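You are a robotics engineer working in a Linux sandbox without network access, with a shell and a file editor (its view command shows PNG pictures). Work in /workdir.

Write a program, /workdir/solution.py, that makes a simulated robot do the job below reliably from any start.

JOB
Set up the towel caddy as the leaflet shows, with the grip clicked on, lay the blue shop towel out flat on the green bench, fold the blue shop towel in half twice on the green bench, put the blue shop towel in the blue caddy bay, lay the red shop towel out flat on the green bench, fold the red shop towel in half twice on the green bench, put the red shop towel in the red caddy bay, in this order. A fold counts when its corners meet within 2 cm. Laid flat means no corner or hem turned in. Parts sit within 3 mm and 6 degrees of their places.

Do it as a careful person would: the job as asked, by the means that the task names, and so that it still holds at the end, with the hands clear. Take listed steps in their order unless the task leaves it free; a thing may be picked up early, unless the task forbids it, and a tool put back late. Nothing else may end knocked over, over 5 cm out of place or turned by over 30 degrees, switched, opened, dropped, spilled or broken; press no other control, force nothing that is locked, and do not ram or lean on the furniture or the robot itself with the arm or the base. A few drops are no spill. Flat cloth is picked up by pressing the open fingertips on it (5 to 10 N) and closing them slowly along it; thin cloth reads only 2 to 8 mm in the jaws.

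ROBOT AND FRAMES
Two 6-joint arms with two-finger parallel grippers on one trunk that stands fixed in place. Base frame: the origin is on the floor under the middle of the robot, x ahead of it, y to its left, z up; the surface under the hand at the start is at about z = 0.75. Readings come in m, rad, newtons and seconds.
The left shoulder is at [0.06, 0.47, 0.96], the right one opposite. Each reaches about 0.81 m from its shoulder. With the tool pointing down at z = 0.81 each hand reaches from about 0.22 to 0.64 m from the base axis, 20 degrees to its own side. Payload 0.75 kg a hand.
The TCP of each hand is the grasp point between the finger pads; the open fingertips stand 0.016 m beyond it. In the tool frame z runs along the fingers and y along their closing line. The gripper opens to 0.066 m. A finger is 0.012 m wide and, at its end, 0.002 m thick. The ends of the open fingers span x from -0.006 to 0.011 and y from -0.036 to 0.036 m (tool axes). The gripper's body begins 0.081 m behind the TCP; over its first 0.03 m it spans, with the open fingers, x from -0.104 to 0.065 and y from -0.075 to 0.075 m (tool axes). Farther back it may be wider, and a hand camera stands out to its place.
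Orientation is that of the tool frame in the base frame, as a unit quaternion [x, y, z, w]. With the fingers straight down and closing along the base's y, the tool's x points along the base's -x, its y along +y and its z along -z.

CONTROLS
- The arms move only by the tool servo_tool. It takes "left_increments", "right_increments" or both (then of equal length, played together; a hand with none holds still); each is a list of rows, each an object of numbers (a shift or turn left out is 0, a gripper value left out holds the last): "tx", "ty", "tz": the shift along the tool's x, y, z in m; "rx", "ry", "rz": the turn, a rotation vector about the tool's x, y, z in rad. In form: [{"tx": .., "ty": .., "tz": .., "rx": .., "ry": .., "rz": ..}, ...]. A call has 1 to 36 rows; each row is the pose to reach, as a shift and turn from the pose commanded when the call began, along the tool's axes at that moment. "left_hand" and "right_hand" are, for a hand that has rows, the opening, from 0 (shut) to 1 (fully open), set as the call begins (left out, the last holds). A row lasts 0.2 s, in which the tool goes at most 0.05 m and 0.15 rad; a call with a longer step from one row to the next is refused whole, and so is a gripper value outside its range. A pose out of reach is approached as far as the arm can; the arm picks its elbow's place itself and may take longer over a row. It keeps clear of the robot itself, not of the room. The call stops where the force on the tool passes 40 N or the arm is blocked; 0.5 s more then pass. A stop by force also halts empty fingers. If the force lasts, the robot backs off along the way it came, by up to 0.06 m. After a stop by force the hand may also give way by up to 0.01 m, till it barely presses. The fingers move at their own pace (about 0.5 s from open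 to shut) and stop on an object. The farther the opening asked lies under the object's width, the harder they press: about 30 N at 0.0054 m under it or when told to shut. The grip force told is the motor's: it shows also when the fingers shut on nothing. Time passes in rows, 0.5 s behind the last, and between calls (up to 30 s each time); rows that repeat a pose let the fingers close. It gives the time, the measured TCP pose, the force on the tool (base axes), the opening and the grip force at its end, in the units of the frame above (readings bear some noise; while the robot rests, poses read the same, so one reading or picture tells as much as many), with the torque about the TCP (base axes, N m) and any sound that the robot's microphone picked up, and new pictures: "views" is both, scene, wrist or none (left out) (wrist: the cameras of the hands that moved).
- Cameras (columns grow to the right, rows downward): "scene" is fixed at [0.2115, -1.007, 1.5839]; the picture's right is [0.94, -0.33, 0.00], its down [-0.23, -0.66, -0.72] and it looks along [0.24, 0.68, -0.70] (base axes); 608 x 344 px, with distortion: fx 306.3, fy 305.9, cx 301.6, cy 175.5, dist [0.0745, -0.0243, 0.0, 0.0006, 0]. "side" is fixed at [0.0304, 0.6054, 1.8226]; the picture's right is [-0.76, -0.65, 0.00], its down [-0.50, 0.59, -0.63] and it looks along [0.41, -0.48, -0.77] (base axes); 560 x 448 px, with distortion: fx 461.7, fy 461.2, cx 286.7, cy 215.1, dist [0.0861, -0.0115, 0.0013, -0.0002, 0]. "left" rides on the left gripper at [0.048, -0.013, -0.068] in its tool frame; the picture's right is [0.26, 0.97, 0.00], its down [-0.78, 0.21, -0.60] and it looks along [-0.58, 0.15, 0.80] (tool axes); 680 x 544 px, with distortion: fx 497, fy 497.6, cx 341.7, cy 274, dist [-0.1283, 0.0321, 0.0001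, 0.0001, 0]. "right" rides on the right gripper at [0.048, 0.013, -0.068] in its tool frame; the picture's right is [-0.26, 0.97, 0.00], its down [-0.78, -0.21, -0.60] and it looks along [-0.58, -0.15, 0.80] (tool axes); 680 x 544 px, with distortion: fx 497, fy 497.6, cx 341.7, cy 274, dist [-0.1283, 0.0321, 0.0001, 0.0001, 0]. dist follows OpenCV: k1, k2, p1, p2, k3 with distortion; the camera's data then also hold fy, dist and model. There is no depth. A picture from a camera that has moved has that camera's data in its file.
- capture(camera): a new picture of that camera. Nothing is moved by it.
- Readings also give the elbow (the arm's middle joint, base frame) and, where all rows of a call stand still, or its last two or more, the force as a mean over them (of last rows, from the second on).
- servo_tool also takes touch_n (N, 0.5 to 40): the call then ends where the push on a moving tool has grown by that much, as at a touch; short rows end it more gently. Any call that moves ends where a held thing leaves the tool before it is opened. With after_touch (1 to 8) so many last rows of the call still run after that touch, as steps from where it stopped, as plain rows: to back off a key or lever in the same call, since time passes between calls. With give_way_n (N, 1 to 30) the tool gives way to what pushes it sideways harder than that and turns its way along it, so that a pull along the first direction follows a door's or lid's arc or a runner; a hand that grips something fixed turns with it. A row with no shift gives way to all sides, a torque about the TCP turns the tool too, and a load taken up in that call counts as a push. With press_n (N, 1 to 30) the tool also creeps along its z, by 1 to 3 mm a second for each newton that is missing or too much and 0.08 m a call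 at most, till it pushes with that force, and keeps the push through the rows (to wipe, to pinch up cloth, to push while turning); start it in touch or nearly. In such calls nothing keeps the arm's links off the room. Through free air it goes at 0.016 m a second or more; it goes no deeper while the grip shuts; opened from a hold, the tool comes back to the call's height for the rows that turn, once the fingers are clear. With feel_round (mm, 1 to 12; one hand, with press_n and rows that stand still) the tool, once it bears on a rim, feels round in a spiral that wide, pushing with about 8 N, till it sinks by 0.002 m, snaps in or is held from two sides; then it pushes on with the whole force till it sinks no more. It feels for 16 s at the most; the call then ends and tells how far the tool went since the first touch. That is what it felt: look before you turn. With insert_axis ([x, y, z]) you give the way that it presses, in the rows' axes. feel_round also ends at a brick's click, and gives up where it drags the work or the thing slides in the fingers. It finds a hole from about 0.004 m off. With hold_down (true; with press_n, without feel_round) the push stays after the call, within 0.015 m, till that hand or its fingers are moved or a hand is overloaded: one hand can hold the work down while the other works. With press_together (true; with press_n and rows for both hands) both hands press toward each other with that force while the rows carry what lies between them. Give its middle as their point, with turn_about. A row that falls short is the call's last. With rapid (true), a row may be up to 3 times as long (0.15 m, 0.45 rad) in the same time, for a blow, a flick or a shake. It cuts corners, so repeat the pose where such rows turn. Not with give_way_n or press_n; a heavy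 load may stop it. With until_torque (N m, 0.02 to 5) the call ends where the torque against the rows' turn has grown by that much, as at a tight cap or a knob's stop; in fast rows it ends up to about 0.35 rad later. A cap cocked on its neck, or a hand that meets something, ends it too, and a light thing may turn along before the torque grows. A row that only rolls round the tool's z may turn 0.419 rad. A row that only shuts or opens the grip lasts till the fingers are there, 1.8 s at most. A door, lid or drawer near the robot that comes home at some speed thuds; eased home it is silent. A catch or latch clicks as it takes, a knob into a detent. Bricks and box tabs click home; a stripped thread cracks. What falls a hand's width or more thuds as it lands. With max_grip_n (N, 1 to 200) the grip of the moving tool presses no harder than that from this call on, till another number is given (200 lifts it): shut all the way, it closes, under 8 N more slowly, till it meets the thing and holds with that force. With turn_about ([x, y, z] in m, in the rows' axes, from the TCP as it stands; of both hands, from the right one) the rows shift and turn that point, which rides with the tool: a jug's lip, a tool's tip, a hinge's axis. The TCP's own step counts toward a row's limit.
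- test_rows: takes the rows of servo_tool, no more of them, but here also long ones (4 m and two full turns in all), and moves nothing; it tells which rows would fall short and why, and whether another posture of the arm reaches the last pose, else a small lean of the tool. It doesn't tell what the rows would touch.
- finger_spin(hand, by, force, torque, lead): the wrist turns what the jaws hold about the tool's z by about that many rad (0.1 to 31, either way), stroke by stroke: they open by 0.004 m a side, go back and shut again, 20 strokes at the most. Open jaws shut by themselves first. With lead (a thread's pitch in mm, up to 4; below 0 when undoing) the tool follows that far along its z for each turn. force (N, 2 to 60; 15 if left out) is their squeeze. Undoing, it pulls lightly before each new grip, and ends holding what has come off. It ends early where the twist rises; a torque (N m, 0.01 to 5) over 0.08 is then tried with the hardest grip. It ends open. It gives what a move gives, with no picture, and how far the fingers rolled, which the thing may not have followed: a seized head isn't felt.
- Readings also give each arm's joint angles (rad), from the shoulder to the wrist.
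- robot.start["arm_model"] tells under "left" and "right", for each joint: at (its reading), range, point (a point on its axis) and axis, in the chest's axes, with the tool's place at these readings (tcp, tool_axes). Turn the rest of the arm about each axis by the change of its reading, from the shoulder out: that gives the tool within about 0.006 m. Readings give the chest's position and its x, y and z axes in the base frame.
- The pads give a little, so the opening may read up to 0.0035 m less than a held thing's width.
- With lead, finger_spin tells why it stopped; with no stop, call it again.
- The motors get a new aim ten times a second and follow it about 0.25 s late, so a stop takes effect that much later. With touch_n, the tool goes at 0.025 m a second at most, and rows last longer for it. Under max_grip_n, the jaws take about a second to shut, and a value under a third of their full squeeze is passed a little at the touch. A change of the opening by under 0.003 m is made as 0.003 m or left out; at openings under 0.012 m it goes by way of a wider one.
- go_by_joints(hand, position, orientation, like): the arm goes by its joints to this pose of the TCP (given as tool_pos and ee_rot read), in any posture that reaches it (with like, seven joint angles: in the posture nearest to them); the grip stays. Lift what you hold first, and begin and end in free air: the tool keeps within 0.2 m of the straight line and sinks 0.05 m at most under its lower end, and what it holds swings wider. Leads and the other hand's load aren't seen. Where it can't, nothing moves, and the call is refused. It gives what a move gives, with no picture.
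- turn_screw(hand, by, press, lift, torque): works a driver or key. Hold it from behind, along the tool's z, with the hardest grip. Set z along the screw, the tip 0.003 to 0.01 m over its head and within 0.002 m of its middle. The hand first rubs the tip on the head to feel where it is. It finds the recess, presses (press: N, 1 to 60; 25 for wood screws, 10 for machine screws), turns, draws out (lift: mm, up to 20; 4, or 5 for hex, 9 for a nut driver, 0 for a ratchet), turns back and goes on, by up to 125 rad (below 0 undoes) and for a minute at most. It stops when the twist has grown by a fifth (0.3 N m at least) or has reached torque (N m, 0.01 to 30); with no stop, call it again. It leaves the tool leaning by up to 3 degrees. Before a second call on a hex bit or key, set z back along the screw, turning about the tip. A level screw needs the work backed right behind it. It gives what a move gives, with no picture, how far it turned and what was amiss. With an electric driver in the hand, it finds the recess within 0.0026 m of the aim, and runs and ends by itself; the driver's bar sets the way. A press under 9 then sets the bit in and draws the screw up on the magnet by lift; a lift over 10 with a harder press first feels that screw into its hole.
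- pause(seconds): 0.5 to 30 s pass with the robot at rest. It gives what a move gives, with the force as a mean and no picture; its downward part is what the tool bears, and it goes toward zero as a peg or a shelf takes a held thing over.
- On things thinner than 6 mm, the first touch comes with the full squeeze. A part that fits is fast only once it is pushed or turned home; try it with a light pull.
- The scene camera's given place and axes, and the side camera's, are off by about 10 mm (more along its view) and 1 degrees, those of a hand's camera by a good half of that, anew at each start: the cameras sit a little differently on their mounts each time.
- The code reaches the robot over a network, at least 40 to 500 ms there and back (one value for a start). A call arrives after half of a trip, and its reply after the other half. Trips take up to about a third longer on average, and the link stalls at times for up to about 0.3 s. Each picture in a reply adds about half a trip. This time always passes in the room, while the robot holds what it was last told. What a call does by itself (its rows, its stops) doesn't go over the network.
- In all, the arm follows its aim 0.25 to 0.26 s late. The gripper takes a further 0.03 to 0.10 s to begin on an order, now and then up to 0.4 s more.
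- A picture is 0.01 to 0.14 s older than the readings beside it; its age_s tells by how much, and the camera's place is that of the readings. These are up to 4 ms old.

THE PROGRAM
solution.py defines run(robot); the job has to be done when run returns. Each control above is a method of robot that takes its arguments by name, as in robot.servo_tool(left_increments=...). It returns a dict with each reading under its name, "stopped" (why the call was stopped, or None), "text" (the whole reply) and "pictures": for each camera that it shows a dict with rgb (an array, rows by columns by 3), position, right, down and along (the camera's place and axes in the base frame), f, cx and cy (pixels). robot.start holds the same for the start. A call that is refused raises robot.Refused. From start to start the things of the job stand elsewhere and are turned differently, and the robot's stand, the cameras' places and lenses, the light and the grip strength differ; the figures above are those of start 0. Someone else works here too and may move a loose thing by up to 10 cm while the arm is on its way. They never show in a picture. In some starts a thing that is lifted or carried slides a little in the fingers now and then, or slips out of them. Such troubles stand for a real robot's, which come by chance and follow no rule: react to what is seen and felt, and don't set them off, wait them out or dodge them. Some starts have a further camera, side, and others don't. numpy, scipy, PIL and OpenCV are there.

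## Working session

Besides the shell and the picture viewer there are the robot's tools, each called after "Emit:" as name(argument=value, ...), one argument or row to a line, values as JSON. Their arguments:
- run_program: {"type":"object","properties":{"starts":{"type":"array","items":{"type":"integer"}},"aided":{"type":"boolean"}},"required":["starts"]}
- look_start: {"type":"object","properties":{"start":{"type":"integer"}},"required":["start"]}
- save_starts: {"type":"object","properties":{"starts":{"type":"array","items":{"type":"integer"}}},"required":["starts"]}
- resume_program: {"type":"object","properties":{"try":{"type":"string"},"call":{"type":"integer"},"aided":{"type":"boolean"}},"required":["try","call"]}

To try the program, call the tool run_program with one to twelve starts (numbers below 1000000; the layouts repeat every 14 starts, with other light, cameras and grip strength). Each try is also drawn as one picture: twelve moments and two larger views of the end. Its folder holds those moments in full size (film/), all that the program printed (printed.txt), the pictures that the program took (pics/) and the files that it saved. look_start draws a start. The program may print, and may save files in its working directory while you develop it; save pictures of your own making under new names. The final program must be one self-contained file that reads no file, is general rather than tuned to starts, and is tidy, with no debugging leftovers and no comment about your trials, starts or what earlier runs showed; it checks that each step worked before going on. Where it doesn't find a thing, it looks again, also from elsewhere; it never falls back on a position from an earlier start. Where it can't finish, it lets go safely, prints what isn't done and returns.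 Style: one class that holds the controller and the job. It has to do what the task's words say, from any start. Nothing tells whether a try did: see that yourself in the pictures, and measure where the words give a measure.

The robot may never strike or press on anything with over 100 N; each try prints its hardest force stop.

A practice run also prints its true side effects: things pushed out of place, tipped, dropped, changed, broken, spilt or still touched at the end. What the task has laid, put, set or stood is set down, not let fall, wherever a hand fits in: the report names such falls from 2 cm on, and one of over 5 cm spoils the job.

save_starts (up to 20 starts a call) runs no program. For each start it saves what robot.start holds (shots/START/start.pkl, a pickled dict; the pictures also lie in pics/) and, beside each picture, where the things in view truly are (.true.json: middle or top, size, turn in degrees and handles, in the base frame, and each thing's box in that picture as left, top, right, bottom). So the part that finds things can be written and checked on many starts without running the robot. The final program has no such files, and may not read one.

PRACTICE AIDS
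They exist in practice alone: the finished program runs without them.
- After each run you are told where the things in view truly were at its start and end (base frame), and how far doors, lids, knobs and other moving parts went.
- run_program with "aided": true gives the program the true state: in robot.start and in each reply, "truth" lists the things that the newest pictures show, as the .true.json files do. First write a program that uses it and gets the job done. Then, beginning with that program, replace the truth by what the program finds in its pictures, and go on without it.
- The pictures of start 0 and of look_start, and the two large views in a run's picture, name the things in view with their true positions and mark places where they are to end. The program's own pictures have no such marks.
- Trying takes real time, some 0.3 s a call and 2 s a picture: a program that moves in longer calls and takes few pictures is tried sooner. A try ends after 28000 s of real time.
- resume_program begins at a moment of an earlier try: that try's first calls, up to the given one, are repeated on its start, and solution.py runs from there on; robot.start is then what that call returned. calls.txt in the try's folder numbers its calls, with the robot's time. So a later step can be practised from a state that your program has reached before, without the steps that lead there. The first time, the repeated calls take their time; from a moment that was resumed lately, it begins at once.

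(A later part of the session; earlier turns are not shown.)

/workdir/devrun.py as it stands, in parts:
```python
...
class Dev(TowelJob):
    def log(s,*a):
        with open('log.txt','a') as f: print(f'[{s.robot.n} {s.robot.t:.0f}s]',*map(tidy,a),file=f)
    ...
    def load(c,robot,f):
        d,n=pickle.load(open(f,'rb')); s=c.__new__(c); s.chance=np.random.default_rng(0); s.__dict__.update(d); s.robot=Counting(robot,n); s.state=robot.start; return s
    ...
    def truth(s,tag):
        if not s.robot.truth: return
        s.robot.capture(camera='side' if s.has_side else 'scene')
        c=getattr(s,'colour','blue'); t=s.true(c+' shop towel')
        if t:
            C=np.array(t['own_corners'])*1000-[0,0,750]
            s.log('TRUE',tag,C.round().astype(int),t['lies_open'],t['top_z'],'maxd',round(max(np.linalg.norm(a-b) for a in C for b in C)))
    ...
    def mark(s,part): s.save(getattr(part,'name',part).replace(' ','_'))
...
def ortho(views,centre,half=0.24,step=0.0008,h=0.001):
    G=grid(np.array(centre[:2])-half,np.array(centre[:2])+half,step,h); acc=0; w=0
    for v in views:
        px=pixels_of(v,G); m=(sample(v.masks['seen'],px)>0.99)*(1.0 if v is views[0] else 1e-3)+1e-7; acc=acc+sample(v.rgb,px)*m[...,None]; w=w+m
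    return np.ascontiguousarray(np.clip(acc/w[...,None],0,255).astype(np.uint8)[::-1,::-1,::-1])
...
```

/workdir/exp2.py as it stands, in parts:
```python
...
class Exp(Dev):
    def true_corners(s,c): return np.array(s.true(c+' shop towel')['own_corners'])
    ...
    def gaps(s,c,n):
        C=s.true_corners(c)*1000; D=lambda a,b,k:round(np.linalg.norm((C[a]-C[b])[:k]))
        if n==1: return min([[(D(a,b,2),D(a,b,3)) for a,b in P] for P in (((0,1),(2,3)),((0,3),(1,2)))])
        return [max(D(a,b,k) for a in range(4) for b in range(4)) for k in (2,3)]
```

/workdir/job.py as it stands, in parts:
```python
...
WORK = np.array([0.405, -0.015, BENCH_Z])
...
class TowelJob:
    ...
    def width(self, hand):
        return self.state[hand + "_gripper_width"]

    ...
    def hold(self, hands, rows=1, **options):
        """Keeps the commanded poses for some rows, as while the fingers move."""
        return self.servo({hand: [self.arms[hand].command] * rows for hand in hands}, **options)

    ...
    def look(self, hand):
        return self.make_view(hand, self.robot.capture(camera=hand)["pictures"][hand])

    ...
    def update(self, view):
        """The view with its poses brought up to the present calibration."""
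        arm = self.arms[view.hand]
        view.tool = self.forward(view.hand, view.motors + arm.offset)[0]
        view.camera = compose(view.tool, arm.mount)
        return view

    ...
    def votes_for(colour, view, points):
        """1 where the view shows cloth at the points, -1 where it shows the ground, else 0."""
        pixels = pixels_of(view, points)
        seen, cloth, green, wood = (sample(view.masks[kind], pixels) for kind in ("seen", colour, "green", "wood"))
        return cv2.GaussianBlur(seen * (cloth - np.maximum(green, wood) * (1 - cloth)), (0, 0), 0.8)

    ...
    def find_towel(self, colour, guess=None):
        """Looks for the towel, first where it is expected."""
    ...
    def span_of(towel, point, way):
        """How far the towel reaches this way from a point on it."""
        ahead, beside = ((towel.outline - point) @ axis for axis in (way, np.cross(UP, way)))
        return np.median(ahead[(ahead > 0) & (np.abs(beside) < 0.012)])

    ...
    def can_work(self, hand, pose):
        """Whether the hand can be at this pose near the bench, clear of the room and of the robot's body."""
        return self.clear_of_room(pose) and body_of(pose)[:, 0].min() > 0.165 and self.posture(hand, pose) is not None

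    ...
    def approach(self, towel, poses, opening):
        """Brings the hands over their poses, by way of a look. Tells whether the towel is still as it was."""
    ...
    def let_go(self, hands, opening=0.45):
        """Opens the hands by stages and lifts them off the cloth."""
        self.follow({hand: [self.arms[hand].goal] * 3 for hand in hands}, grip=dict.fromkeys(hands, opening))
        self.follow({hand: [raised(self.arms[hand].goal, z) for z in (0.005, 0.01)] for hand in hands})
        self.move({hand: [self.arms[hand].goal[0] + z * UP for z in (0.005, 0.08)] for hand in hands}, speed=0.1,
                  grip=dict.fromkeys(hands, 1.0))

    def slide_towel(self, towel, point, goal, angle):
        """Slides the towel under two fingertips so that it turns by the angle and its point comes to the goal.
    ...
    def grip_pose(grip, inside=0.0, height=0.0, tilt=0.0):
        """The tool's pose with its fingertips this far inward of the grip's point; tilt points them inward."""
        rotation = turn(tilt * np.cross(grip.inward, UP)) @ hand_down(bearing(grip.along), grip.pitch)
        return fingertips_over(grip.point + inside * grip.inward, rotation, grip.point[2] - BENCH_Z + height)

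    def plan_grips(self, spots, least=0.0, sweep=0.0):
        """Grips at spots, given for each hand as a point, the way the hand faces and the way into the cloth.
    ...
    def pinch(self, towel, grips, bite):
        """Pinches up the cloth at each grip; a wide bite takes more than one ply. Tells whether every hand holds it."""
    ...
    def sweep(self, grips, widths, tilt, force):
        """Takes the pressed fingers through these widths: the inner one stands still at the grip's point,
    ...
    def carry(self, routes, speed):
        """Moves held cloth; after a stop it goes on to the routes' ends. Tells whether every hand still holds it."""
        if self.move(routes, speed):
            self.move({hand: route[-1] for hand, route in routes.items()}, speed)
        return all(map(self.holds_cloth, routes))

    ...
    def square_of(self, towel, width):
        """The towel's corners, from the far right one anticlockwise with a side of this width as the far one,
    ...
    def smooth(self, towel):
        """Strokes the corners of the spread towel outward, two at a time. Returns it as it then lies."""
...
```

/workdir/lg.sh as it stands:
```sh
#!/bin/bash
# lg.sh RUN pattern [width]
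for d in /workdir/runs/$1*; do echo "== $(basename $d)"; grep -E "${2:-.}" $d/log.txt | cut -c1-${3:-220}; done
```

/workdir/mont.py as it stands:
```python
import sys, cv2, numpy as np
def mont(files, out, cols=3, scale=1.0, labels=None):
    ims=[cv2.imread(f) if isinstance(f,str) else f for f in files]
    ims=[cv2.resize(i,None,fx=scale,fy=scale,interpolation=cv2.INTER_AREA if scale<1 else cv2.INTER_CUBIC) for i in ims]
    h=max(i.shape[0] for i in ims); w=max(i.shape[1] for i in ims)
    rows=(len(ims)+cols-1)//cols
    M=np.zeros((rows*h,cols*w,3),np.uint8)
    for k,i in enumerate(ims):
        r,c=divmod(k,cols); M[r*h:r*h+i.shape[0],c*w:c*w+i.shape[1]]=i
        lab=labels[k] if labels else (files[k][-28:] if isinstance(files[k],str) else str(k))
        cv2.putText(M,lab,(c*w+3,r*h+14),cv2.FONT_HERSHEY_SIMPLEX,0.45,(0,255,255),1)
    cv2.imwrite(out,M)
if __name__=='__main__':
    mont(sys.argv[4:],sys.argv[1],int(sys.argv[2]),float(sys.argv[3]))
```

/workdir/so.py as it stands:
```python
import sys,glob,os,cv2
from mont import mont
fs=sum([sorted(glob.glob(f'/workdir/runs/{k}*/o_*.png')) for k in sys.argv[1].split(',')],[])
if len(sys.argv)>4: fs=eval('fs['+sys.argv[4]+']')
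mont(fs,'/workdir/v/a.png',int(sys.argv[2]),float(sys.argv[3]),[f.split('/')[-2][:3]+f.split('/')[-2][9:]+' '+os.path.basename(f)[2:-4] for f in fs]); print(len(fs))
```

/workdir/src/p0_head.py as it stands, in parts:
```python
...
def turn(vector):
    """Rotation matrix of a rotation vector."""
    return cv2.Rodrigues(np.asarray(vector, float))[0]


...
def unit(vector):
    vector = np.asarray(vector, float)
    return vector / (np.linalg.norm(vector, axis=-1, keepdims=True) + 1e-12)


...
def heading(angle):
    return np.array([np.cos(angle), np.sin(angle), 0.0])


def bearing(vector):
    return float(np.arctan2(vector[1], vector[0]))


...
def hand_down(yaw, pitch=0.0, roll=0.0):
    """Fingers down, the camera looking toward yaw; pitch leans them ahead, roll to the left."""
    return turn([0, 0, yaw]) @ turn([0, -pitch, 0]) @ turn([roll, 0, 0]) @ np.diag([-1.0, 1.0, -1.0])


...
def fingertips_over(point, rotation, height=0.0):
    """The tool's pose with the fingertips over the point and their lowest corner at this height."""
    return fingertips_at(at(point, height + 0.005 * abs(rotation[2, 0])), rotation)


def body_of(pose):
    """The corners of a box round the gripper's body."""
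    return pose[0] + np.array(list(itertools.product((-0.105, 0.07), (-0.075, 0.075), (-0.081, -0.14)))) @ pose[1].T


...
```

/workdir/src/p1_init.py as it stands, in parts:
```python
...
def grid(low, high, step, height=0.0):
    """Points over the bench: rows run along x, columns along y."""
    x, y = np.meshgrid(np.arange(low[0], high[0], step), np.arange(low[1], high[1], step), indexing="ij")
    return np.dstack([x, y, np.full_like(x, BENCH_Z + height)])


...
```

View /workdir/v/a.png

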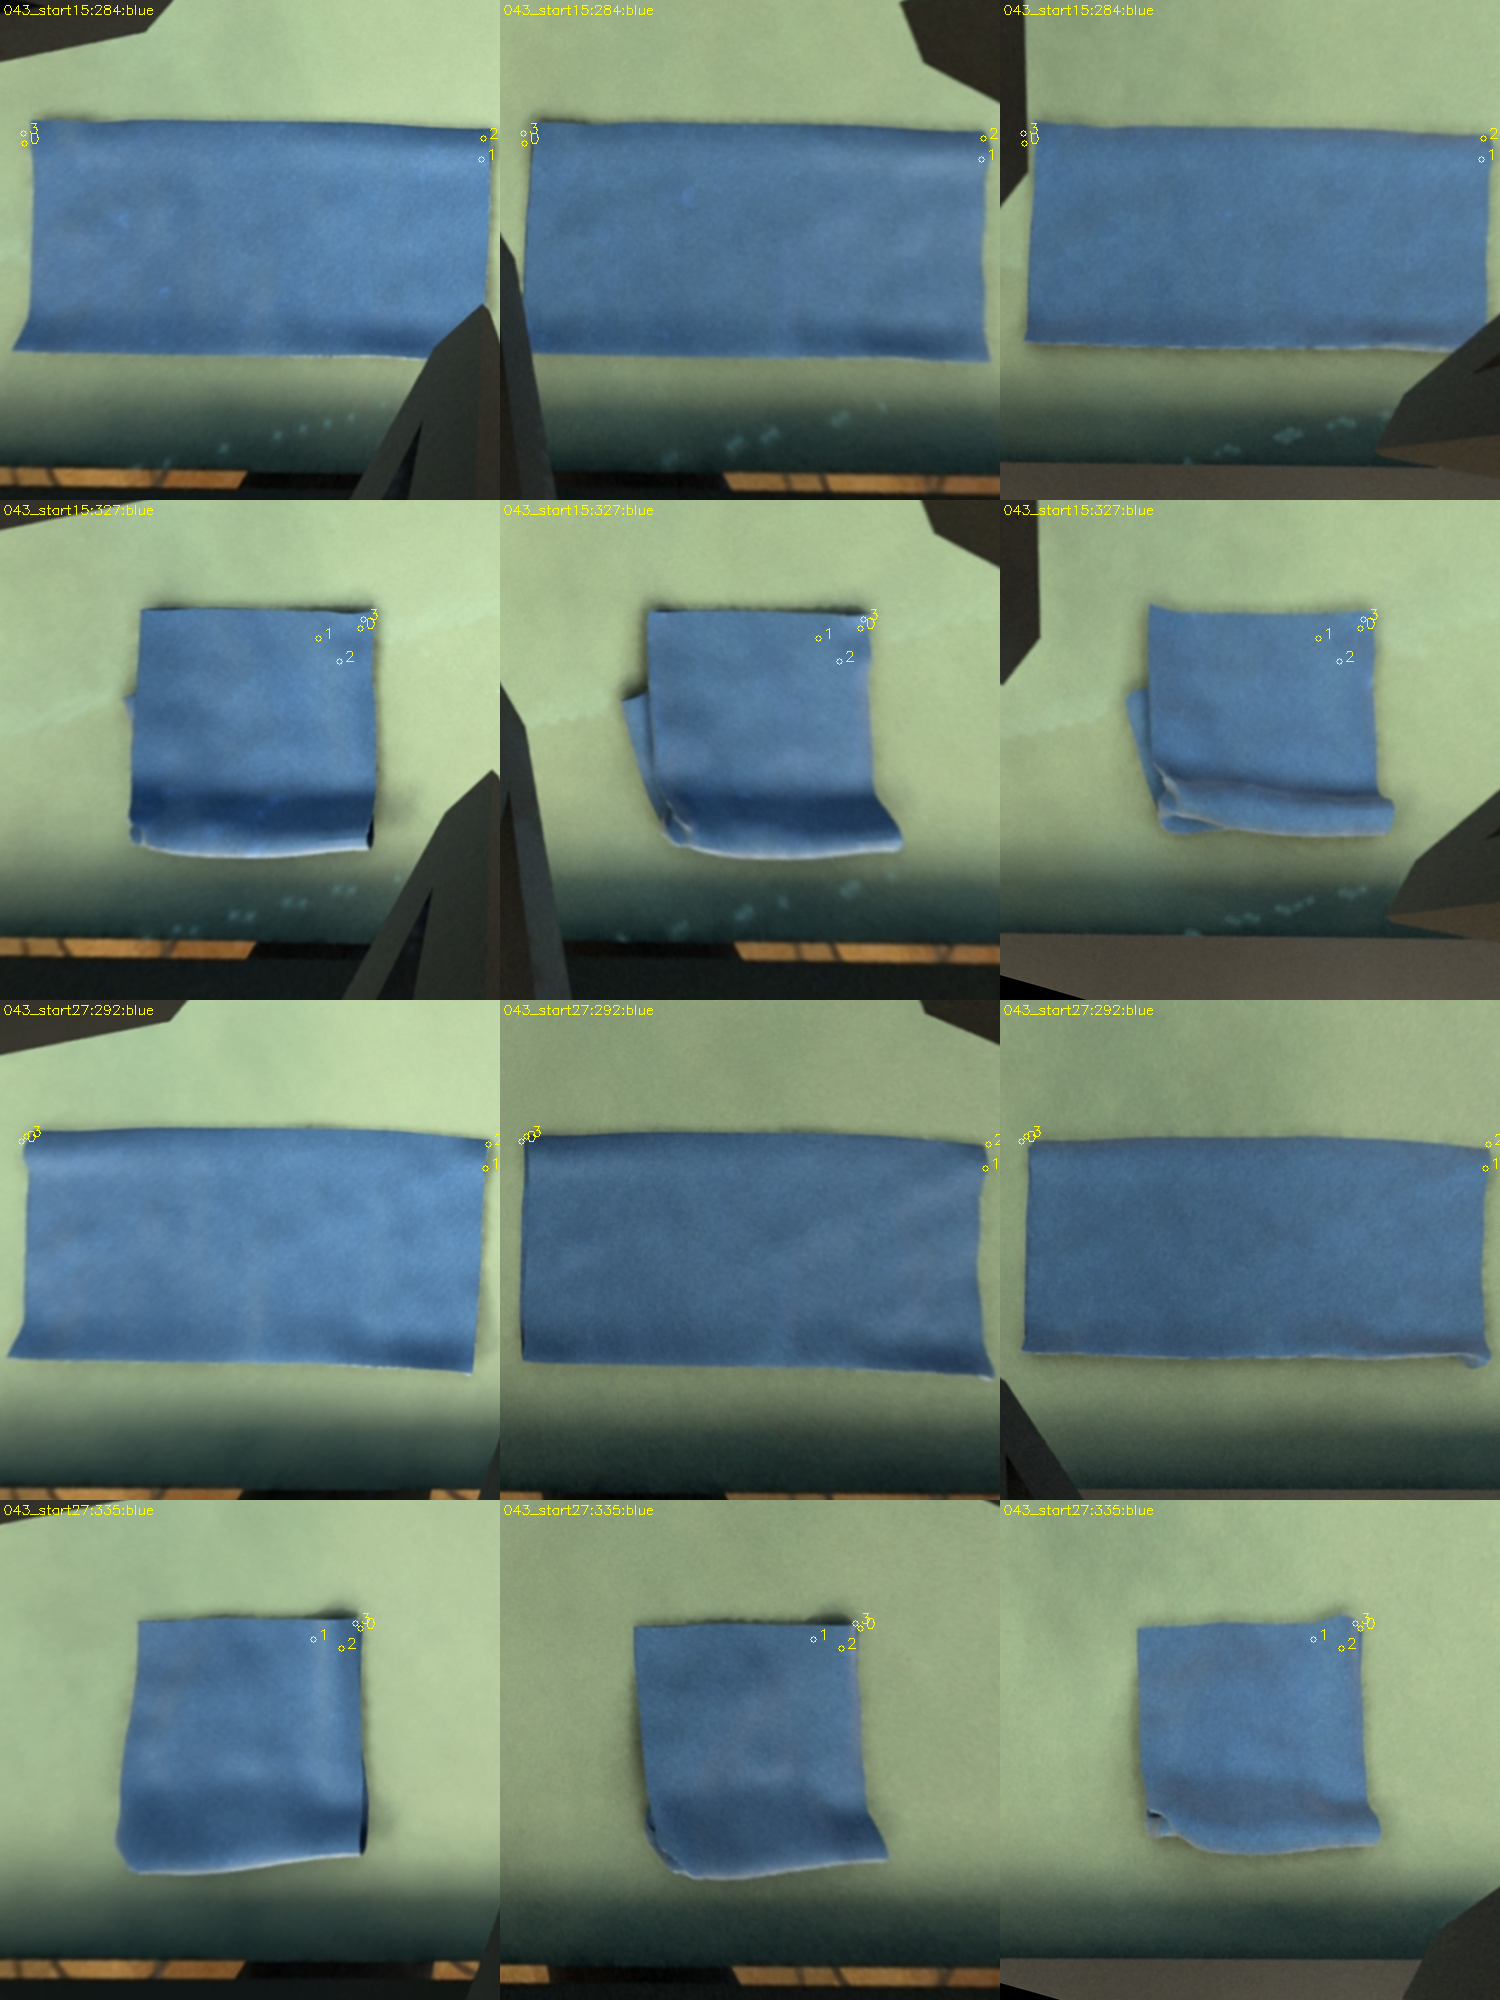

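```bash
cd /workdir; cat t23.py; cat src/p3_vision.py | sed -n 1,75p
```

```text
from dev import *
from exp2 import *
class D(Exp):
    def log(s,*a): print(*map(tidy,a))
    def carry(s,routes,speed):
        for h,R in routes.items():
            for p in R:
                q=s.posture(h,p,.05)
                print(h,(fingertips_of(p)*1000).round(),s.can_work(h,p),q is not None and q.round(2))
    def hold(s,*a,**k): pass
    def truth(s,t): pass
    def width(s,h): return 0
s=D.__new__(D); s.__dict__.update(pickle.load(open('runs/042_start15/cal.pkl','rb'))[0])
for w in (1,-1):
    for h in HANDS: s.arms[h].goal=fingertips_over((.4,0.1 if h=='left' else -.1),hand_down(-1.57 if h=='left' else 1.57,.3))
    s.lay_out(['left'],w)
    # ---------------------------------------------------------------------- vision

    @staticmethod
    def read_camera(picture):
        axes = np.array([picture["right"], picture["down"], picture["along"]]).T
        return np.array(picture["position"]), Rotation.from_matrix(axes).as_matrix()

    @staticmethod
    def white_balance(rgb):
        """Channel gains that give the bench its standard colour and brightness."""
        a, b, light = chroma(rgb, 2)
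        bench = (light > 55) & (a > -0.34) & (a < 0.12) & (b > -0.45) & (b < -0.06) & (a + b < -0.22)
        if bench.sum() < 3000:
            return np.ones(3, np.float32)
        gains = np.exp([-0.13 - np.median(a[bench]), 0, -0.25 - np.median(b[bench])])
        return (gains * 120 / np.median(rgb[..., 1][bench])).astype(np.float32)

    @staticmethod
    def classify(rgb):
        """A mask for each kind of colour, and for what may lie beside each colour of part."""
        a, b, light = chroma(rgb)
        lit = light > 30
        masks = dict(red=(a > 0.55) & (a + b > 0.2) & lit, blue=(b > 0.06) & (a < -0.08) & (b - a > 0.2) & (b > -0.35 * a) & lit,
                     wood=(a > 0.1) & (b < -0.33) & (a + b < 0) & lit, light=light > 70,
                     dark=(light < 62) & (np.abs(a - 0.02) < 0.22) & (np.abs(b + 0.1) < 0.24),
                     green=(a < 0) & (a + b < -0.18) & (b < 0.1) & (light > 18))
        masks["brown"] = (a > 0.33) & (a + b < 0) & ~masks["red"]
        masks["grey"] = ((np.abs(a - 0.03) < 0.17) & (b > -0.36) & (b < 0.14) & (a + b > -0.25) & (light < 125)
                         | (light < 46) & (np.abs(a) < 0.3))
        masks.update({"not " + part.colour: ~masks[part.colour] & ~masks["dark"] for part in PARTS})
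        return {kind: mask * np.uint8(255) for kind, mask in masks.items()}

    def make_view(self, hand, picture):
        """A hand camera's picture with its calibrated pose and its colour masks."""
        arm = self.arms[hand]
        tool = compose(arm.base, compose(self.read_camera(picture), invert(arm.read_mount)))
        motors = self.inverse(hand, tool, self.joints(hand) - arm.offset)[0]
        rgb = picture["rgb"] * arm.gains
        lens = np.array([[picture["f"], 0, picture["cx"]], [0, picture.get("fy", picture["f"]), picture["cy"]],
                         [0, 0, 1]])
        dist = np.array(picture.get("dist", [0.0] * 5))
        masks = self.classify(rgb)
        masks["seen"] = 255 - self.finger_shadow(lens, dist, arm.mount, self.width(hand), rgb.shape[:2])
        return self.update(SimpleNamespace(hand=hand, motors=motors, width=self.width(hand), lens=lens, dist=dist,
                                           rgb=np.clip(cv2.GaussianBlur(rgb, (0, 0), 0.6) + 0.5, 0, 255).astype(np.uint8),
                                           masks=masks))

    @staticmethod
    def finger_shadow(lens, dist, mount, width, shape):
        """The pixels that the hand's own fingers hide."""
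        mask = np.zeros(shape, np.uint8)
        for side in (-1, 1):
            outline = [(x, side * (width / 2 + y), z) for z, xs, ys in (
                (0.017, (-0.002, 0.0095), (-0.001, 0.003)), (-0.03, (-0.019, 0.019), (-0.001, 0.024)),
                (-0.055, (-0.028, 0.022), (-0.001, 0.034))) for x in xs for y in ys]
            edges = np.concatenate([np.linspace(a, b, 6) for a, b in itertools.combinations(outline, 2)])
            pixels = project(SimpleNamespace(lens=lens, dist=dist), mount, edges)
            cv2.fillConvexPoly(mask, cv2.convexHull(np.clip(pixels, -3000, 3000).astype(np.int32)), 255)
        return mask

    def look(self, hand):
        return self.make_view(hand, self.robot.capture(camera=hand)["pictures"][hand])

    def vantage(self, hand, target, distance, slant):
        """A reachable pose whose camera looks at the target, or None.

        slant is the camera's wished offset from above the target, as a share of its height.
        """
        arm = self.arms[hand]
        wished, easy = -unit([*slant, 1]), unit(target - at((0.34, 0.6 * arm.points[1][1]), 0.3))
        for share in np.linspace(0, 1, 11):
            along, options = unit(wished + share * (easy - wished)), []
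            for spin in np.arange(-3, 3.1, 0.3):
                right = unit(np.cross(heading(spin), along))
                rotation = np.array([right, np.cross(along, right), along]).T
```

```bash
cd /workdir && cat > t24.py <<'E'
from dev import *
from exp2 import *
s=Exp.__new__(Exp); s.__dict__.update(pickle.load(open('runs/043_start15/smooth.pkl','rb'))[0])
for half,pitch in ((.115,.35),(.048,.55),(.048,.65)):
  for way in (-1,1):
    print(half,pitch,way)
    for z in (.15,.11,.07,.03,.006):
        row=[]
        for x in (.27,.31,.35,.39,.43,.47,.51,.55):
            best=-1
            for lean in np.arange(0,1.05,.1):
                P={h:fingertips_over((x,WORK[1]+sd*half),turn([0,way*lean,0])@hand_down(-sd*np.pi/2,pitch),z) for h,sd in (('left',1),('right',-1))}
                if all(s.can_work(h,p) and body_of(p)[:,2].min()>.755 for h,p in P.items()): best=lean
                elif best>=0: break
            row.append(round(best,1))
        print(z,row)
E
python3 t24.py; sed -n 75,125p src/p3_vision.py
```

```text
0.115 0.35 -1
0.15 [0.1, 0.4, 0.8, 1.0, 1.0, 1.0, 0.7, 0.7]
0.11 [0.1, 0.4, 0.8, 0.5, 0.5, 0.5, 0.6, 0.6]
0.07 [0.1, 0.3, 0.3, 0.4, 0.4, 0.4, 0.5, 0.5]
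0.03 [0.1, 0.2, 0.2, 0.3, 0.3, 0.4, 0.4, 0.5]
0.006 [0.0, 0.1, 0.2, 0.2, 0.3, 0.3, 0.4, 0.4]
0.115 0.35 1
0.15 [1.0, 1.0, 1.0, 1.0, 0.7, 0.4, 0.2, -1]
0.11 [1.0, 1.0, 1.0, 1.0, 0.7, 0.4, 0.2, 0.0]
0.07 [1.0, 1.0, 1.0, 0.9, 0.7, 0.5, 0.2, 0.0]
0.03 [0.9, 0.9, 0.9, 0.9, 0.7, 0.5, 0.3, 0.1]
0.006 [0.6, 0.6, 0.6, 0.6, 0.6, 0.4, 0.2, 0.0]
0.048 0.55 -1
0.15 [0.1, 0.4, 0.4, 0.4, 0.5, 0.5, 0.6, 0.6]
0.11 [0.1, 0.2, 0.3, 0.3, 0.4, 0.5, 0.5, 0.6]
0.07 [0.1, 0.2, 0.2, 0.3, 0.3, 0.4, 0.5, 0.5]
0.03 [0.0, 0.1, 0.2, 0.2, 0.3, 0.3, 0.4, 0.5]
0.006 [0.0, 0.1, 0.1, 0.2, 0.3, 0.3, 0.4, 0.5]
0.048 0.55 1
0.15 [1.0, 1.0, 1.0, 1.0, 0.6, 0.3, 0.1, -1]
0.11 [1.0, 1.0, 1.0, 1.0, 0.7, 0.4, 0.1, -1]
0.07 [1.0, 1.0, 1.0, 0.9, 0.7, 0.4, 0.2, 0.0]
0.03 [0.7, 0.7, 0.7, 0.7, 0.6, 0.4, 0.2, 0.0]
0.006 [0.5, 0.5, 0.5, 0.5, 0.5, 0.3, 0.1, -1]
0.048 0.65 -1
0.15 [0.1, 0.3, 0.3, 0.4, 0.4, 0.5, 0.6, 0.6]
0.11 [0.1, 0.2, 0.3, 0.3, 0.4, 0.5, 0.5, 0.6]
0.07 [0.1, 0.1, 0.2, 0.3, 0.3, 0.4, 0.5, 0.5]
0.03 [0.1, 0.1, 0.2, 0.2, 0.3, 0.4, 0.4, 0.5]
0.006 [0.1, 0.1, 0.2, 0.2, 0.3, 0.3, 0.4, 0.4]
0.048 0.65 1
0.15 [1.0, 1.0, 1.0, 1.0, 0.8, 0.5, 0.2, 0.0]
0.11 [1.0, 1.0, 1.0, 1.0, 0.8, 0.5, 0.2, 0.0]
0.07 [1.0, 1.0, 1.0, 1.0, 0.8, 0.5, 0.3, 0.0]
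0.03 [0.7, 0.7, 0.7, 0.7, 0.7, 0.5, 0.2, 0.0]
0.006 [0.4, 0.4, 0.4, 0.4, 0.4, 0.4, 0.2, 0.0]
                rotation = np.array([right, np.cross(along, right), along]).T
                pose = compose((target - distance * along, rotation), invert(arm.mount))
                q = self.posture(hand, pose, 0.15) if self.clear_of_room(pose) and pose[0][0] > 0.2 else None
                if q is not None and abs(q[5]) < 2.6 and abs(q[3]) < 1.3:
                    options.append((abs(q[3]) + 0.3 * abs(q[5]), pose))
            if options:
                return min(options, key=lambda option: option[0])[1]
        return None

    @staticmethod
    def clear_of_room(pose):
        """Whether the gripper's body and camera keep off the bench, the leaflet and the side table."""
        x, y, z = np.vstack([body_of(pose), fingertips_of(pose)]).T
        return not ((z[:8] < BENCH_Z + 0.012).any() or (x > 0.8).any() or (y < -0.63).any()
                    or ((x > 0.64 + 0.45 * (z - BENCH_Z)) & (y < -0.15) & (z < 1.04)).any())

    @staticmethod
    def trace(view, camera, line, reach):
        """Seeks a model edge across its projection. Returns its points, their pixels and normals."""
        pixels = project(view, camera, line.points)
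        tangent = unit(project(view, camera, line.points + 1e-3 * line.tangent) - pixels)
        normal = tangent[:, ::-1] * [-1, 1]
        normal *= np.sign(((project(view, camera, line.points + 1e-3 * line.outward) - pixels)
                           * normal).sum(1))[:, None]
        steps = np.arange(-reach - 5, reach + 5.1, 0.5)
        across = pixels[:, None] + normal[:, None] * steps[:, None]
        count, rows = len(steps) - 20, np.arange(len(pixels))
        inside, outside = (sample(view.masks[kind], across) for kind in (line.inside, line.outside))
        colour = sample(view.rgb, across)
        contrast = np.linalg.norm(colour[:, 12:12 + count] - colour[:, 8:8 + count], axis=2)
        fits = np.minimum(np.mean([inside[:, k:k + count] for k in range(1, 7)], 0),
                          np.mean([outside[:, k:k + count] for k in range(14, 20)], 0)) > 0.75
        if line.inside == line.outside:
            fits &= contrast > 6
        best = np.argmax(fits * contrast * (1 - 0.5 * np.abs(steps[10:-10]) / reach), 1)
        found = fits[rows, best] & ((line.points - camera[0]) @ camera[1][:, 2] > 0.03)
        window = colour[rows[:, None], best[:, None] + np.arange(4, 17)]
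        window = window - window[:, :2].mean(1, keepdims=True)
        change = window[:, -2:].mean(1, keepdims=True)
        share = np.clip((window * change).sum(2) / ((change * change).sum(2) + 1e-6), 0, 1)
        shift = steps[best + 10] + (6.5 - share.sum(1)) / 2
        return line.points[found], (pixels + normal * shift[:, None])[found], normal[found]

    def fit_model(self, view, thing, model, reaches, spread):
        """Fits a thing's world pose to the edges in a view.

        model gives the edges seen from a point in the thing's frame; spread says how far each of the
        six freedoms (in the thing's frame) may differ from the guess.
        """
        prior = np.diag(1 / np.square(spread))
        step, camera = np.zeros(6), compose(invert(thing), view.camera)
```

```bash
cd /workdir && cat > exp3.py <<'E'
from exp2 import *
RUN=int(os.path.basename(os.getcwd())[:3]) if os.path.basename(os.getcwd())[:3].isdigit() else 0
class Exp3(Exp):
    def foldM(s,towel,folds,way,leans,start,bite=None,inset=.02,drape=None,look=True):
        (far_right, far_left, near_left, near_right), angle = s.square_of(towel, SIDE / (folds + 1))
        bite=bite or TUNE.bites[folds]; spots=[]
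        for side, far, near in ((-1, far_left, near_left), (1, far_right, near_right)):
            ahead = unit(far - near)
            spot = (far + near) / 2 + 0.03 * side * np.cross(UP, ahead)
            before, behind, beside = (s.span_of(towel, spot, axis) for axis in (ahead, -ahead, -side * np.cross(UP, ahead)))
            creased = 0.0 if folds else s.laid * np.clip(SIDE - before - behind, 0, 0.008)
            spots.append(spot + (before - behind + creased) / 2 * ahead + (inset - beside) * side * np.cross(UP, ahead))
        left, right = spots; along = unit(right - left); ahead = np.cross(UP, along)
        grips = s.plan_grips({"left": (left, along, ahead), "right": (right, -along, ahead)}, 0.35)
        if not grips or abs(angle) > 0.4:
            return s.foldM(s.slide_towel(towel, towel.centre, WORK, angle),folds,way,leans,start,bite,inset,drape)
        middle, length, place = (left + right) / 2, SIDE / 2 - 0.014 * (folds + 1), towel.centre
        drape=drape or DRAPES[folds]
        def poses(x, height, lean):
            square = turn((-np.pi / 2 - bearing(along)) * UP)
            return {hand: fingertips_over((x, WORK[1], 0) + square @ (grip.point - middle), turn([0,way*lean,0]) @ square @ s.grip_pose(grip)[1], height)
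                    for hand, grip in grips.items()}
        if s.pinch(towel, grips, bite):
            s.truth("pinched")
            stops = [poses(start + way * length * run, length * height, lean) for (run, height),lean in zip(drape,leans)]
            lift = {hand: [s.grip_pose(grip, 0, 0.06), s.grip_pose(grip, 0, drape[0][1] * length), stops[0][hand]] for hand, grip in grips.items()}
            s.carry(lift, 0.12); s.hold(HANDS, 2); s.truth("hanging")
            if look: s.look('left')
            s.carry({hand: [stop[hand] for stop in stops[1:]] for hand in HANDS}, 0.12)
            s.truth("laid"); s.log("widths", [s.width(hand) for hand in HANDS])
            place = (start + way * (length * drape[-1][0] - SIDE / 4), WORK[1])
        s.let_go(HANDS, 0.25)
        towel=s.find_towel(towel.colour, place); s.log('RESULT',folds+1,s.gaps(towel.colour,folds+1)); return towel
def resumed(robot,f,c='blue',place=WORK):
    s=Exp3.load(robot,'/workdir/runs/'+f+'.pkl'); s.has_side=True; s.laid=getattr(s,'laid',1)
    return s
E
cat > solution.py <<'E'
import sys; sys.path.insert(0,'/workdir')
from exp3 import *
@guarded
def run(robot):
    s=resumed(robot,'043_start15/smooth'); s.has_side='side' in os.listdir('/workdir/runs/043_start15/pics').__str__()
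    towel=s.find_towel('blue',WORK)
    V={44:(1,.8,.28),45:(-1,.5,.51),46:(1,0,.28)}[RUN]
    L=np.array([1,1,1,.9,.6,.3,.1])*V[1] if V[0]>0 else np.array([1,1,.9,.6,.4,.2,0])*V[1]
    towel=s.foldM(towel,0,V[0],L,V[2]); s.mark('fold1')
    towel=s.foldM(towel,1,V[0],L,V[2]); s.mark('fold2')
E
grep -n "saved" runs/043_start15/log.txt; ls runs/043_start15/pics | grep -c side; ls runs | tail -2
```

```text
2:[33 65s] saved cal call 33 20:32:26
12:[59 110s] saved divider call 59 20:33:22
26:[87 155s] saved grip call 87 20:34:17
38:[119 209s] saved red_clip call 119 20:35:21
50:[151 262s] saved blue_clip call 151 20:36:25
67:[200 355s] saved stretched call 200 20:38:08
76:[223 402s] saved flat call 223 20:39:06
86:[259 461s] saved smooth call 259 20:40:15
98:[284 508s] saved blue_fold1 call 284 20:41:26
115:[327 587s] saved blue_fold2 call 327 20:43:24
22
043_start26
043_start27
```

Emit:
resume_program(
  try="043_start15",
  call=259,
  aided=true,
)

```text
start 15: the program ran to its end; ended at 529 s after 34 calls; force stops 0; side effects: none; picture: runs/044_start15/film.png
truly, at the start (base frame, m): towel caddy middle [0.417, -0.382, 0.772], turned -82.0 degrees; caddy divider middle [0.605, -0.355, 0.792], turned -82.0 degrees; blue name clip middle [0.28, -0.401, 0.776], turned -82.0 degrees; red name clip middle [0.375, -0.388, 0.776], turned -82.0 degrees; divider grip middle [0.466, -0.375, 0.769], turned -82.0 degrees; blue shop towel middle [0.297, 0.231, 0.768], its own corners [[0.32, 0.31, 0.751], [0.263, 0.245, 0.751], [0.245, 0.111, 0.751], [0.38, 0.222, 0.751]], 24% lying open; green bench top [0.52, -0.05, 0.75], turned -90.0 degrees; blue caddy bay top [0.318, -0.396, 0.756], turned -82.0 degrees; red shop towel middle [0.499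, 0.257, 0.767], its own corners [[0.396, 0.22, 0.752], [0.456, 0.223, 0.751], [0.594, 0.3, 0.751], [0.478, 0.359, 0.751]], 28% lying open; red caddy bay top [0.51, -0.369, 0.756], turned -82.0 degrees
truly, at the end (base frame, m): towel caddy middle [0.414, -0.383, 0.772], turned -82.0 degrees; caddy divider middle [0.415, -0.383, 0.792], turned -82.0 degrees; blue name clip middle [0.213, -0.411, 0.785], turned -82.0 degrees; red name clip middle [0.615, -0.355, 0.785], turned -82.0 degrees; divider grip middle [0.415, -0.383, 0.829], turned -82.0 degrees; blue shop towel middle [0.462, -0.008, 0.752], its own corners [[0.399, 0.13, 0.76], [0.4, -0.144, 0.757], [0.396, -0.147, 0.757], [0.398, 0.129, 0.753]], 53% lying open; green bench top [0.52, -0.05, 0.75], turned -90.0 degrees; blue caddy bay top [0.315, -0.397, 0.756], turned -82.0 degrees; red shop towel middle [0.499, 0.257, 0.767], its own corners [[0.396, 0.22, 0.752], [0.456, 0.223, 0.751], [0.594, 0.3, 0.751], [0.478, 0.359, 0.751]], 28% lying open; red caddy bay top [0.507, -0.369, 0.756], turned -82.0 degrees; mug middle [0.39, -0.77, 0.972], turned -120.0 degrees; mug middle [0.57, -0.75, 0.972], turned -160.0 degrees
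FAILED see log
```

Emit:
resume_program(
  try="043_start15",
  call=259,
  aided=true,
)

```text
start 15: the program ran to its end; ended at 596 s after 78 calls; force stops 0; side effects: none; picture: runs/045_start15/film.png
truly, at the start (base frame, m): towel caddy middle [0.417, -0.382, 0.772], turned -82.0 degrees; caddy divider middle [0.605, -0.355, 0.792], turned -82.0 degrees; blue name clip middle [0.28, -0.401, 0.776], turned -82.0 degrees; red name clip middle [0.375, -0.388, 0.776], turned -82.0 degrees; divider grip middle [0.466, -0.375, 0.769], turned -82.0 degrees; blue shop towel middle [0.297, 0.231, 0.768], its own corners [[0.32, 0.31, 0.751], [0.263, 0.245, 0.751], [0.245, 0.111, 0.751], [0.38, 0.222, 0.751]], 24% lying open; green bench top [0.52, -0.05, 0.75], turned -90.0 degrees; blue caddy bay top [0.318, -0.396, 0.756], turned -82.0 degrees; red shop towel middle [0.499, 0.257, 0.767], its own corners [[0.396, 0.22, 0.752], [0.456, 0.223, 0.751], [0.594, 0.3, 0.751], [0.478, 0.359, 0.751]], 28% lying open; red caddy bay top [0.51, -0.369, 0.756], turned -82.0 degrees
truly, at the end (base frame, m): towel caddy middle [0.414, -0.383, 0.772], turned -82.0 degrees; caddy divider middle [0.415, -0.383, 0.792], turned -82.0 degrees; blue name clip middle [0.213, -0.411, 0.785], turned -82.0 degrees; red name clip middle [0.615, -0.355, 0.785], turned -82.0 degrees; divider grip middle [0.415, -0.383, 0.829], turned -82.0 degrees; blue shop towel middle [0.306, -0.012, 0.754], its own corners [[0.387, -0.065, 0.751], [0.365, -0.076, 0.755], [0.363, -0.08, 0.755], [0.373, -0.079, 0.76]], 27% lying open; green bench top [0.52, -0.05, 0.75], turned -90.0 degrees; blue caddy bay top [0.315, -0.397, 0.756], turned -82.0 degrees; red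 shop towel middle [0.499, 0.257, 0.767], its own corners [[0.396, 0.22, 0.752], [0.456, 0.223, 0.751], [0.594, 0.3, 0.751], [0.478, 0.359, 0.751]], 28% lying open; red caddy bay top [0.507, -0.369, 0.756], turned -82.0 degrees; mug middle [0.39, -0.77, 0.972], turned -120.0 degrees; mug middle [0.57, -0.75, 0.972], turned -160.0 degrees
```

```bash
cd /workdir; for k in 044 045; do ./lg.sh $k 'TRUE|RESULT|pinched|widths|Error|MISS' 330 | sed 's/SEEN blue//; s/sides.*doubt[^T]*//' | cut -c1-170; done
```

```text
== 044_start15
[267 477s]  area 0.965 TRUE [[[276, 134, 2], [270, -139, 1], [539, -153, 1], [551, 123, 4]], 0.98, 0.756, 'maxd', 389]
[275 495s] pinched [[[-1.0, 0.176, 0.548], 0.0035, 0.35], [[-0.0173, 0.472, 1.5], 0.0039, 0.35]]
[276 495s] TRUE pinched [[294, 137, 2], [286, -140, 1], [527, -151, 1], [537, 125, 4]] 0.89 0.772 maxd 370
[279 501s] TRUE hanging [[258, 128, 30], [249, -145, 28], [263, -149, 23], [272, 126, 23]] 0.11 0.908 maxd 277
[282 506s] TRUE laid [[399, 130, 10], [400, -144, 7], [396, -147, 8], [399, 129, 3]] 0.49 0.774 maxd 277
[282 506s] widths [0.0023, 0.0027]
[293 528s]  area 0.498 TRUE [[[399, 130, 10], [400, -144, 7], [396, -147, 7], [398, 129, 3]], 0.53, 0.761, 'maxd', 277]
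[293 528s] RESULT 1 [[1, 7], [5, 5]]
RecursionError: maximum recursion depth exceeded
== 045_start15
[267 477s]  area 0.966 TRUE [[[276, 134, 2], [270, -139, 1], [539, -153, 1], [551, 123, 4]], 0.98, 0.756, 'maxd', 389]
[275 490s] pinched [[[-0.282, 0.474, 0.669], 0.002, 0.35], [[0.449, 0.782, 1.6], 0.002, 0.35]]
[276 490s] TRUE pinched [[295, 136, 2], [287, -140, 1], [527, -152, 1], [539, 125, 4]] 0.88 0.772 maxd 370
[279 496s] TRUE hanging [[500, 127, 21], [494, -142, 24], [508, -150, 33], [512, 127, 27]] 0.12 0.91 maxd 277
[282 500s] TRUE laid [[379, 126, 1], [380, -150, 1], [384, -152, 1], [384, 125, 6]] 0.49 0.772 maxd 278
[282 500s] widths [0.002, 0.002]
[293 519s]  area 0.508 TRUE [[[380, 126, 1], [380, -150, 1], [384, -152, 1], [385, 124, 6]], 0.51, 0.764, 'maxd', 278]
[293 519s] RESULT 1 [[5, 7], [4, 4]]
[311 552s]  area 0.497 TRUE [[[539, -72, 1], [262, -81, 1], [261, -85, 1], [537, -78, 6]], 0.5, 0.763, 'maxd', 278]
[319 567s] pinched [[[1.9, -1.1, 1.3], 0.0035, 0.55], [[3.2, 2.0, 2.3], 0.0109, 0.55]]
[320 567s] TRUE pinched [[516, -71, 1], [290, -78, 1], [288, -82, 1], [512, -76, 6]] 0.42 0.778 maxd 228
[323 572s] TRUE hanging [[520, -55, 14], [514, -69, 29], [506, -68, 26], [525, -71, 34]] 0.08 0.913 maxd 26
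[326 577s] TRUE laid [[385, -65, 1], [363, -76, 5], [361, -80, 5], [369, -81, 10]] 0.23 0.785 maxd 29
[326 577s] widths [0.0035, 0.0055]
[337 596s]  area 0.271 TRUE [[[387, -65, 1], [365, -76, 5], [363, -80, 5], [373, -79, 10]], 0.27, 0.772, 'maxd', 29]
[337 596s] RESULT 2 [28, 29]
```

```bash
cd /workdir && grep -n saved runs/045_start15/log.txt; cat >> exp3.py <<'E'
def foldZ(s,towel,way,depth=.030,E=None,inset=.016,tilt=.05):
    (far_right, far_left, near_left, near_right), angle = s.square_of(towel, SIDE / 2)
    inward=-way*heading(-angle); side=np.cross(UP,heading(-angle)); spots={}
    for h,sd,c in zip(HANDS,(1,-1),(far_left,far_right) if way>0 else (near_left,near_right)):
        spot=c+.04*inward-sd*.03*side
        end,beside=s.span_of(towel,spot,-inward),s.span_of(towel,spot,sd*side)
        spots[h]=(at(spot+(depth-end)*inward+(beside-inset)*sd*side,.001),-sd*side,inward)
    grips=s.plan_grips(spots,.35,.03); s.log('grips',grips and [(g.point,g.pitch) for g in grips.values()])
    if not grips or abs(angle)>.4:
        return foldZ(s,s.slide_towel(towel,towel.centre,WORK-[way*.035,0,0],angle),way,depth,E,inset,tilt)
    wide=min(depth+.009,.064)
    assert s.approach(towel,{h:s.grip_pose(g,-wide/2) for h,g in grips.items()},wide/JAW)
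    s.sweep(grips,np.linspace(wide,.01,5),tilt,4); s.truth('scooped'); s.look('right')
    mid=np.mean([g.point for g in grips.values()],0); square=turn(angle*UP); L=SIDE-depth/2; E=E or WORK[0]+way*.065
    def poses(run,z,shift=np.zeros(3),yaw=0):
        T=turn(yaw*UP)@square
        return {h:fingertips_over((E+way*run,WORK[1],0)+shift+T@(g.point-mid),T@s.grip_pose(g)[1],z) for h,g in grips.items()}
    up=[poses(way*(mid[0]-E)-.02,.08),poses(-.02,L*.75),poses(.045,L+.03)]
    s.carry(seq(*up),.15); s.hold(HANDS,3); s.truth('hanging'); s.log('widths',[s.width(h) for h in HANDS])
    s.carry(seq(*[poses(a,L+z) for a,z in ((.035,.008),(-.01,-.008),(-.065,-.04),(-.11,-.09),(-.135,-.135))]),.12); s.hold(HANDS,1)
    V=[s.look(h) for h in HANDS]; s.truth('half')
    end=at((E,WORK[1]),0); G=grid(end[:2]-.13,end[:2]+.13,.001,.002)
    cv2.imwrite(f'o_{s.robot.n:03d}.png',np.hstack([ortho([v],end,.15,.00075) for v in V]))
    votes=sum(s.votes_for(towel.colour,v,G) for v in V); P=G[(votes>.3)&(way*(G[...,0]-E)>-.07)]
    tips=[P[np.argmax(P@[way,sd,0])] for sd in (1,-1)]; s.log('tips',np.array(tips)*1000)
    if s.cheat:
        C=s.true_corners(towel.colour); low=C[np.argsort(C[:,2])[:2]].mean(0); tips=[low+[0,.136,0],low] if low[1]<WORK[1] else [low,low-[0,.136,0]]
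    shift=np.mean(tips,0)-end; shift[2]=0; yaw=bearing(tips[0]-tips[1])-np.pi/2; s.log('shift',shift*1000,yaw)
    R=SIDE/2-depth/2; stub=depth/2*.75
    s.carry(seq(*[poses(-stub-R*(1-a),R*z+.008,shift*f,yaw*f) for a,z,f in ((.35,.85,.7),(.68,.62,1),(.9,.3,1),(1,0,1))]),.1); s.truth('laid')
    s.let_go(HANDS,.25); towel=s.find_towel(towel.colour,(E-way*.07,WORK[1])); s.log('RESULT',2,s.gaps(towel.colour,2)); return towel
Exp3.cheat=False
E
cat > solution.py <<'E'
import sys; sys.path.insert(0,'/workdir')
from exp3 import *
@guarded
def run(robot):
    s=resumed(robot,'045_start15/fold1'); s.cheat=True
    towel=s.find_towel('blue',(.32,-.02))
    V={46:(1,.030),47:(1,.054)}[RUN]
    towel=foldZ(s,towel,*V); s.mark('fold2')
E
```

```text
11:[293 519s] saved fold1 call 293 21:06:04
24:[337 596s] saved fold2 call 337 21:09:12
```

Emit:
resume_program(
  try="045_start15",
  call=293,
  aided=true,
)

```text
start 15: the program ran to its end; ended at 586 s after 40 calls; force stops 0; side effects: blue towel is still touched; picture: runs/046_start15/film.png
truly, at the start (base frame, m): towel caddy middle [0.417, -0.382, 0.772], turned -82.0 degrees; caddy divider middle [0.605, -0.355, 0.792], turned -82.0 degrees; blue name clip middle [0.28, -0.401, 0.776], turned -82.0 degrees; red name clip middle [0.375, -0.388, 0.776], turned -82.0 degrees; divider grip middle [0.466, -0.375, 0.769], turned -82.0 degrees; blue shop towel middle [0.297, 0.231, 0.768], its own corners [[0.32, 0.31, 0.751], [0.263, 0.245, 0.751], [0.245, 0.111, 0.751], [0.38, 0.222, 0.751]], 24% lying open; green bench top [0.52, -0.05, 0.75], turned -90.0 degrees; blue caddy bay top [0.318, -0.396, 0.756], turned -82.0 degrees; red shop towel middle [0.499, 0.257, 0.767], its own corners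 [[0.396, 0.22, 0.752], [0.456, 0.223, 0.751], [0.594, 0.3, 0.751], [0.478, 0.359, 0.751]], 28% lying open; red caddy bay top [0.51, -0.369, 0.756], turned -82.0 degrees
truly, at the end (base frame, m): towel caddy middle [0.414, -0.383, 0.772], turned -82.0 degrees; caddy divider middle [0.415, -0.383, 0.792], turned -82.0 degrees; blue name clip middle [0.213, -0.411, 0.785], turned -82.0 degrees; red name clip middle [0.615, -0.355, 0.785], turned -82.0 degrees; divider grip middle [0.415, -0.383, 0.829], turned -82.0 degrees; blue shop towel middle [0.364, -0.01, 0.753], its own corners [[0.476, -0.061, 0.751], [0.232, -0.079, 0.751], [0.231, -0.083, 0.751], [0.477, -0.064, 0.754]], 46% lying open; green bench top [0.52, -0.05, 0.75], turned -90.0 degrees; blue caddy bay top [0.315, -0.397, 0.756], turned -82.0 degrees; red shop towel middle [0.499, 0.257, 0.767], its own corners [[0.396, 0.22, 0.752], [0.456, 0.223, 0.751], [0.594, 0.3, 0.751], [0.478, 0.359, 0.751]], 28% lying open; red caddy bay top [0.507, -0.369, 0.756], turned -82.0 degrees; towel caddy leaflet middle [0.759, -0.38, 0.883], turned -90.0 degrees
FAILED see log
```

```bash
cd /workdir; cat > lf.sh <<'E'
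#!/bin/bash
./lg.sh $1 "${2:-TRUE|RESULT|pinched|swept|widths|Error|MISS|tips|shift|grips|TEXT|towed}" 330 | sed 's/SEEN [a-z]*//; s/blur.*doubt[^T]*//' | cut -c1-${3:-190}
E
chmod +x lf.sh; ./lf.sh 046; python3 so.py 046 3 1
```

```text
== 046_start15
[301 533s]  area 0.505 sides [280, 132, 273, 132] TRUE [[[380, 126, 1], [380, -150, 1], [384, -152, 1], [385, 124, 6]], 0.51, 0.764, 'maxd', 278]
[301 533s] grips None
[306 540s] MISS None {'left': [-2.0, 2.0, -6.0]}
[319 565s]  area 0.498 sides [280, 133, 273, 133] TRUE [[[502, -67, 1], [227, -81, 1], [226, -85, 1], [500, -71, 6]], 0.51, 0.763, 'maxd', 277]
[319 565s] grips [[[0.473, 0.0408, 0.751], 0.5], [[0.477, -0.0628, 0.751], 0.55]]
[331 585s] swept [[[-0.485, 0.396, -0.099], 0.0035], [[0.0735, 2.2, 2.0], 0.0035]]
[332 585s] TRUE scooped [[476, -61, 1], [232, -79, 1], [231, -83, 1], [477, -64, 4]] 0.46 0.77 maxd 247
    s.carry(seq(*up),.15); s.hold(HANDS,3); s.truth('hanging'); s.log('widths',[s.width(h) for h in HANDS])
    raise JobError(f"the {hand} hand cannot reach {np.round(pose[0], 2)}")
job.JobError: the left hand cannot reach [0.51 0.04 1.04]
2
```

```bash
cd /workdir && sed -i 's/E=E or WORK\[0\]+way\*.065/E=E or .385+way*.035/' exp3.py && sed -i 's/V={46:(1,.030),47:(1,.054)}/V={47:(1,.030),48:(1,.054)}/; s/towel=s.find_towel(.blue.,(.32,-.02))/towel=s.find_towel("blue",(.32,-.02))/' solution.py && cat solution.py | tail -5
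```

```text
def run(robot):
    s=resumed(robot,'045_start15/fold1'); s.cheat=True
    towel=s.find_towel("blue",(.32,-.02))
    V={47:(1,.030),48:(1,.054)}[RUN]
    towel=foldZ(s,towel,*V); s.mark('fold2')
```

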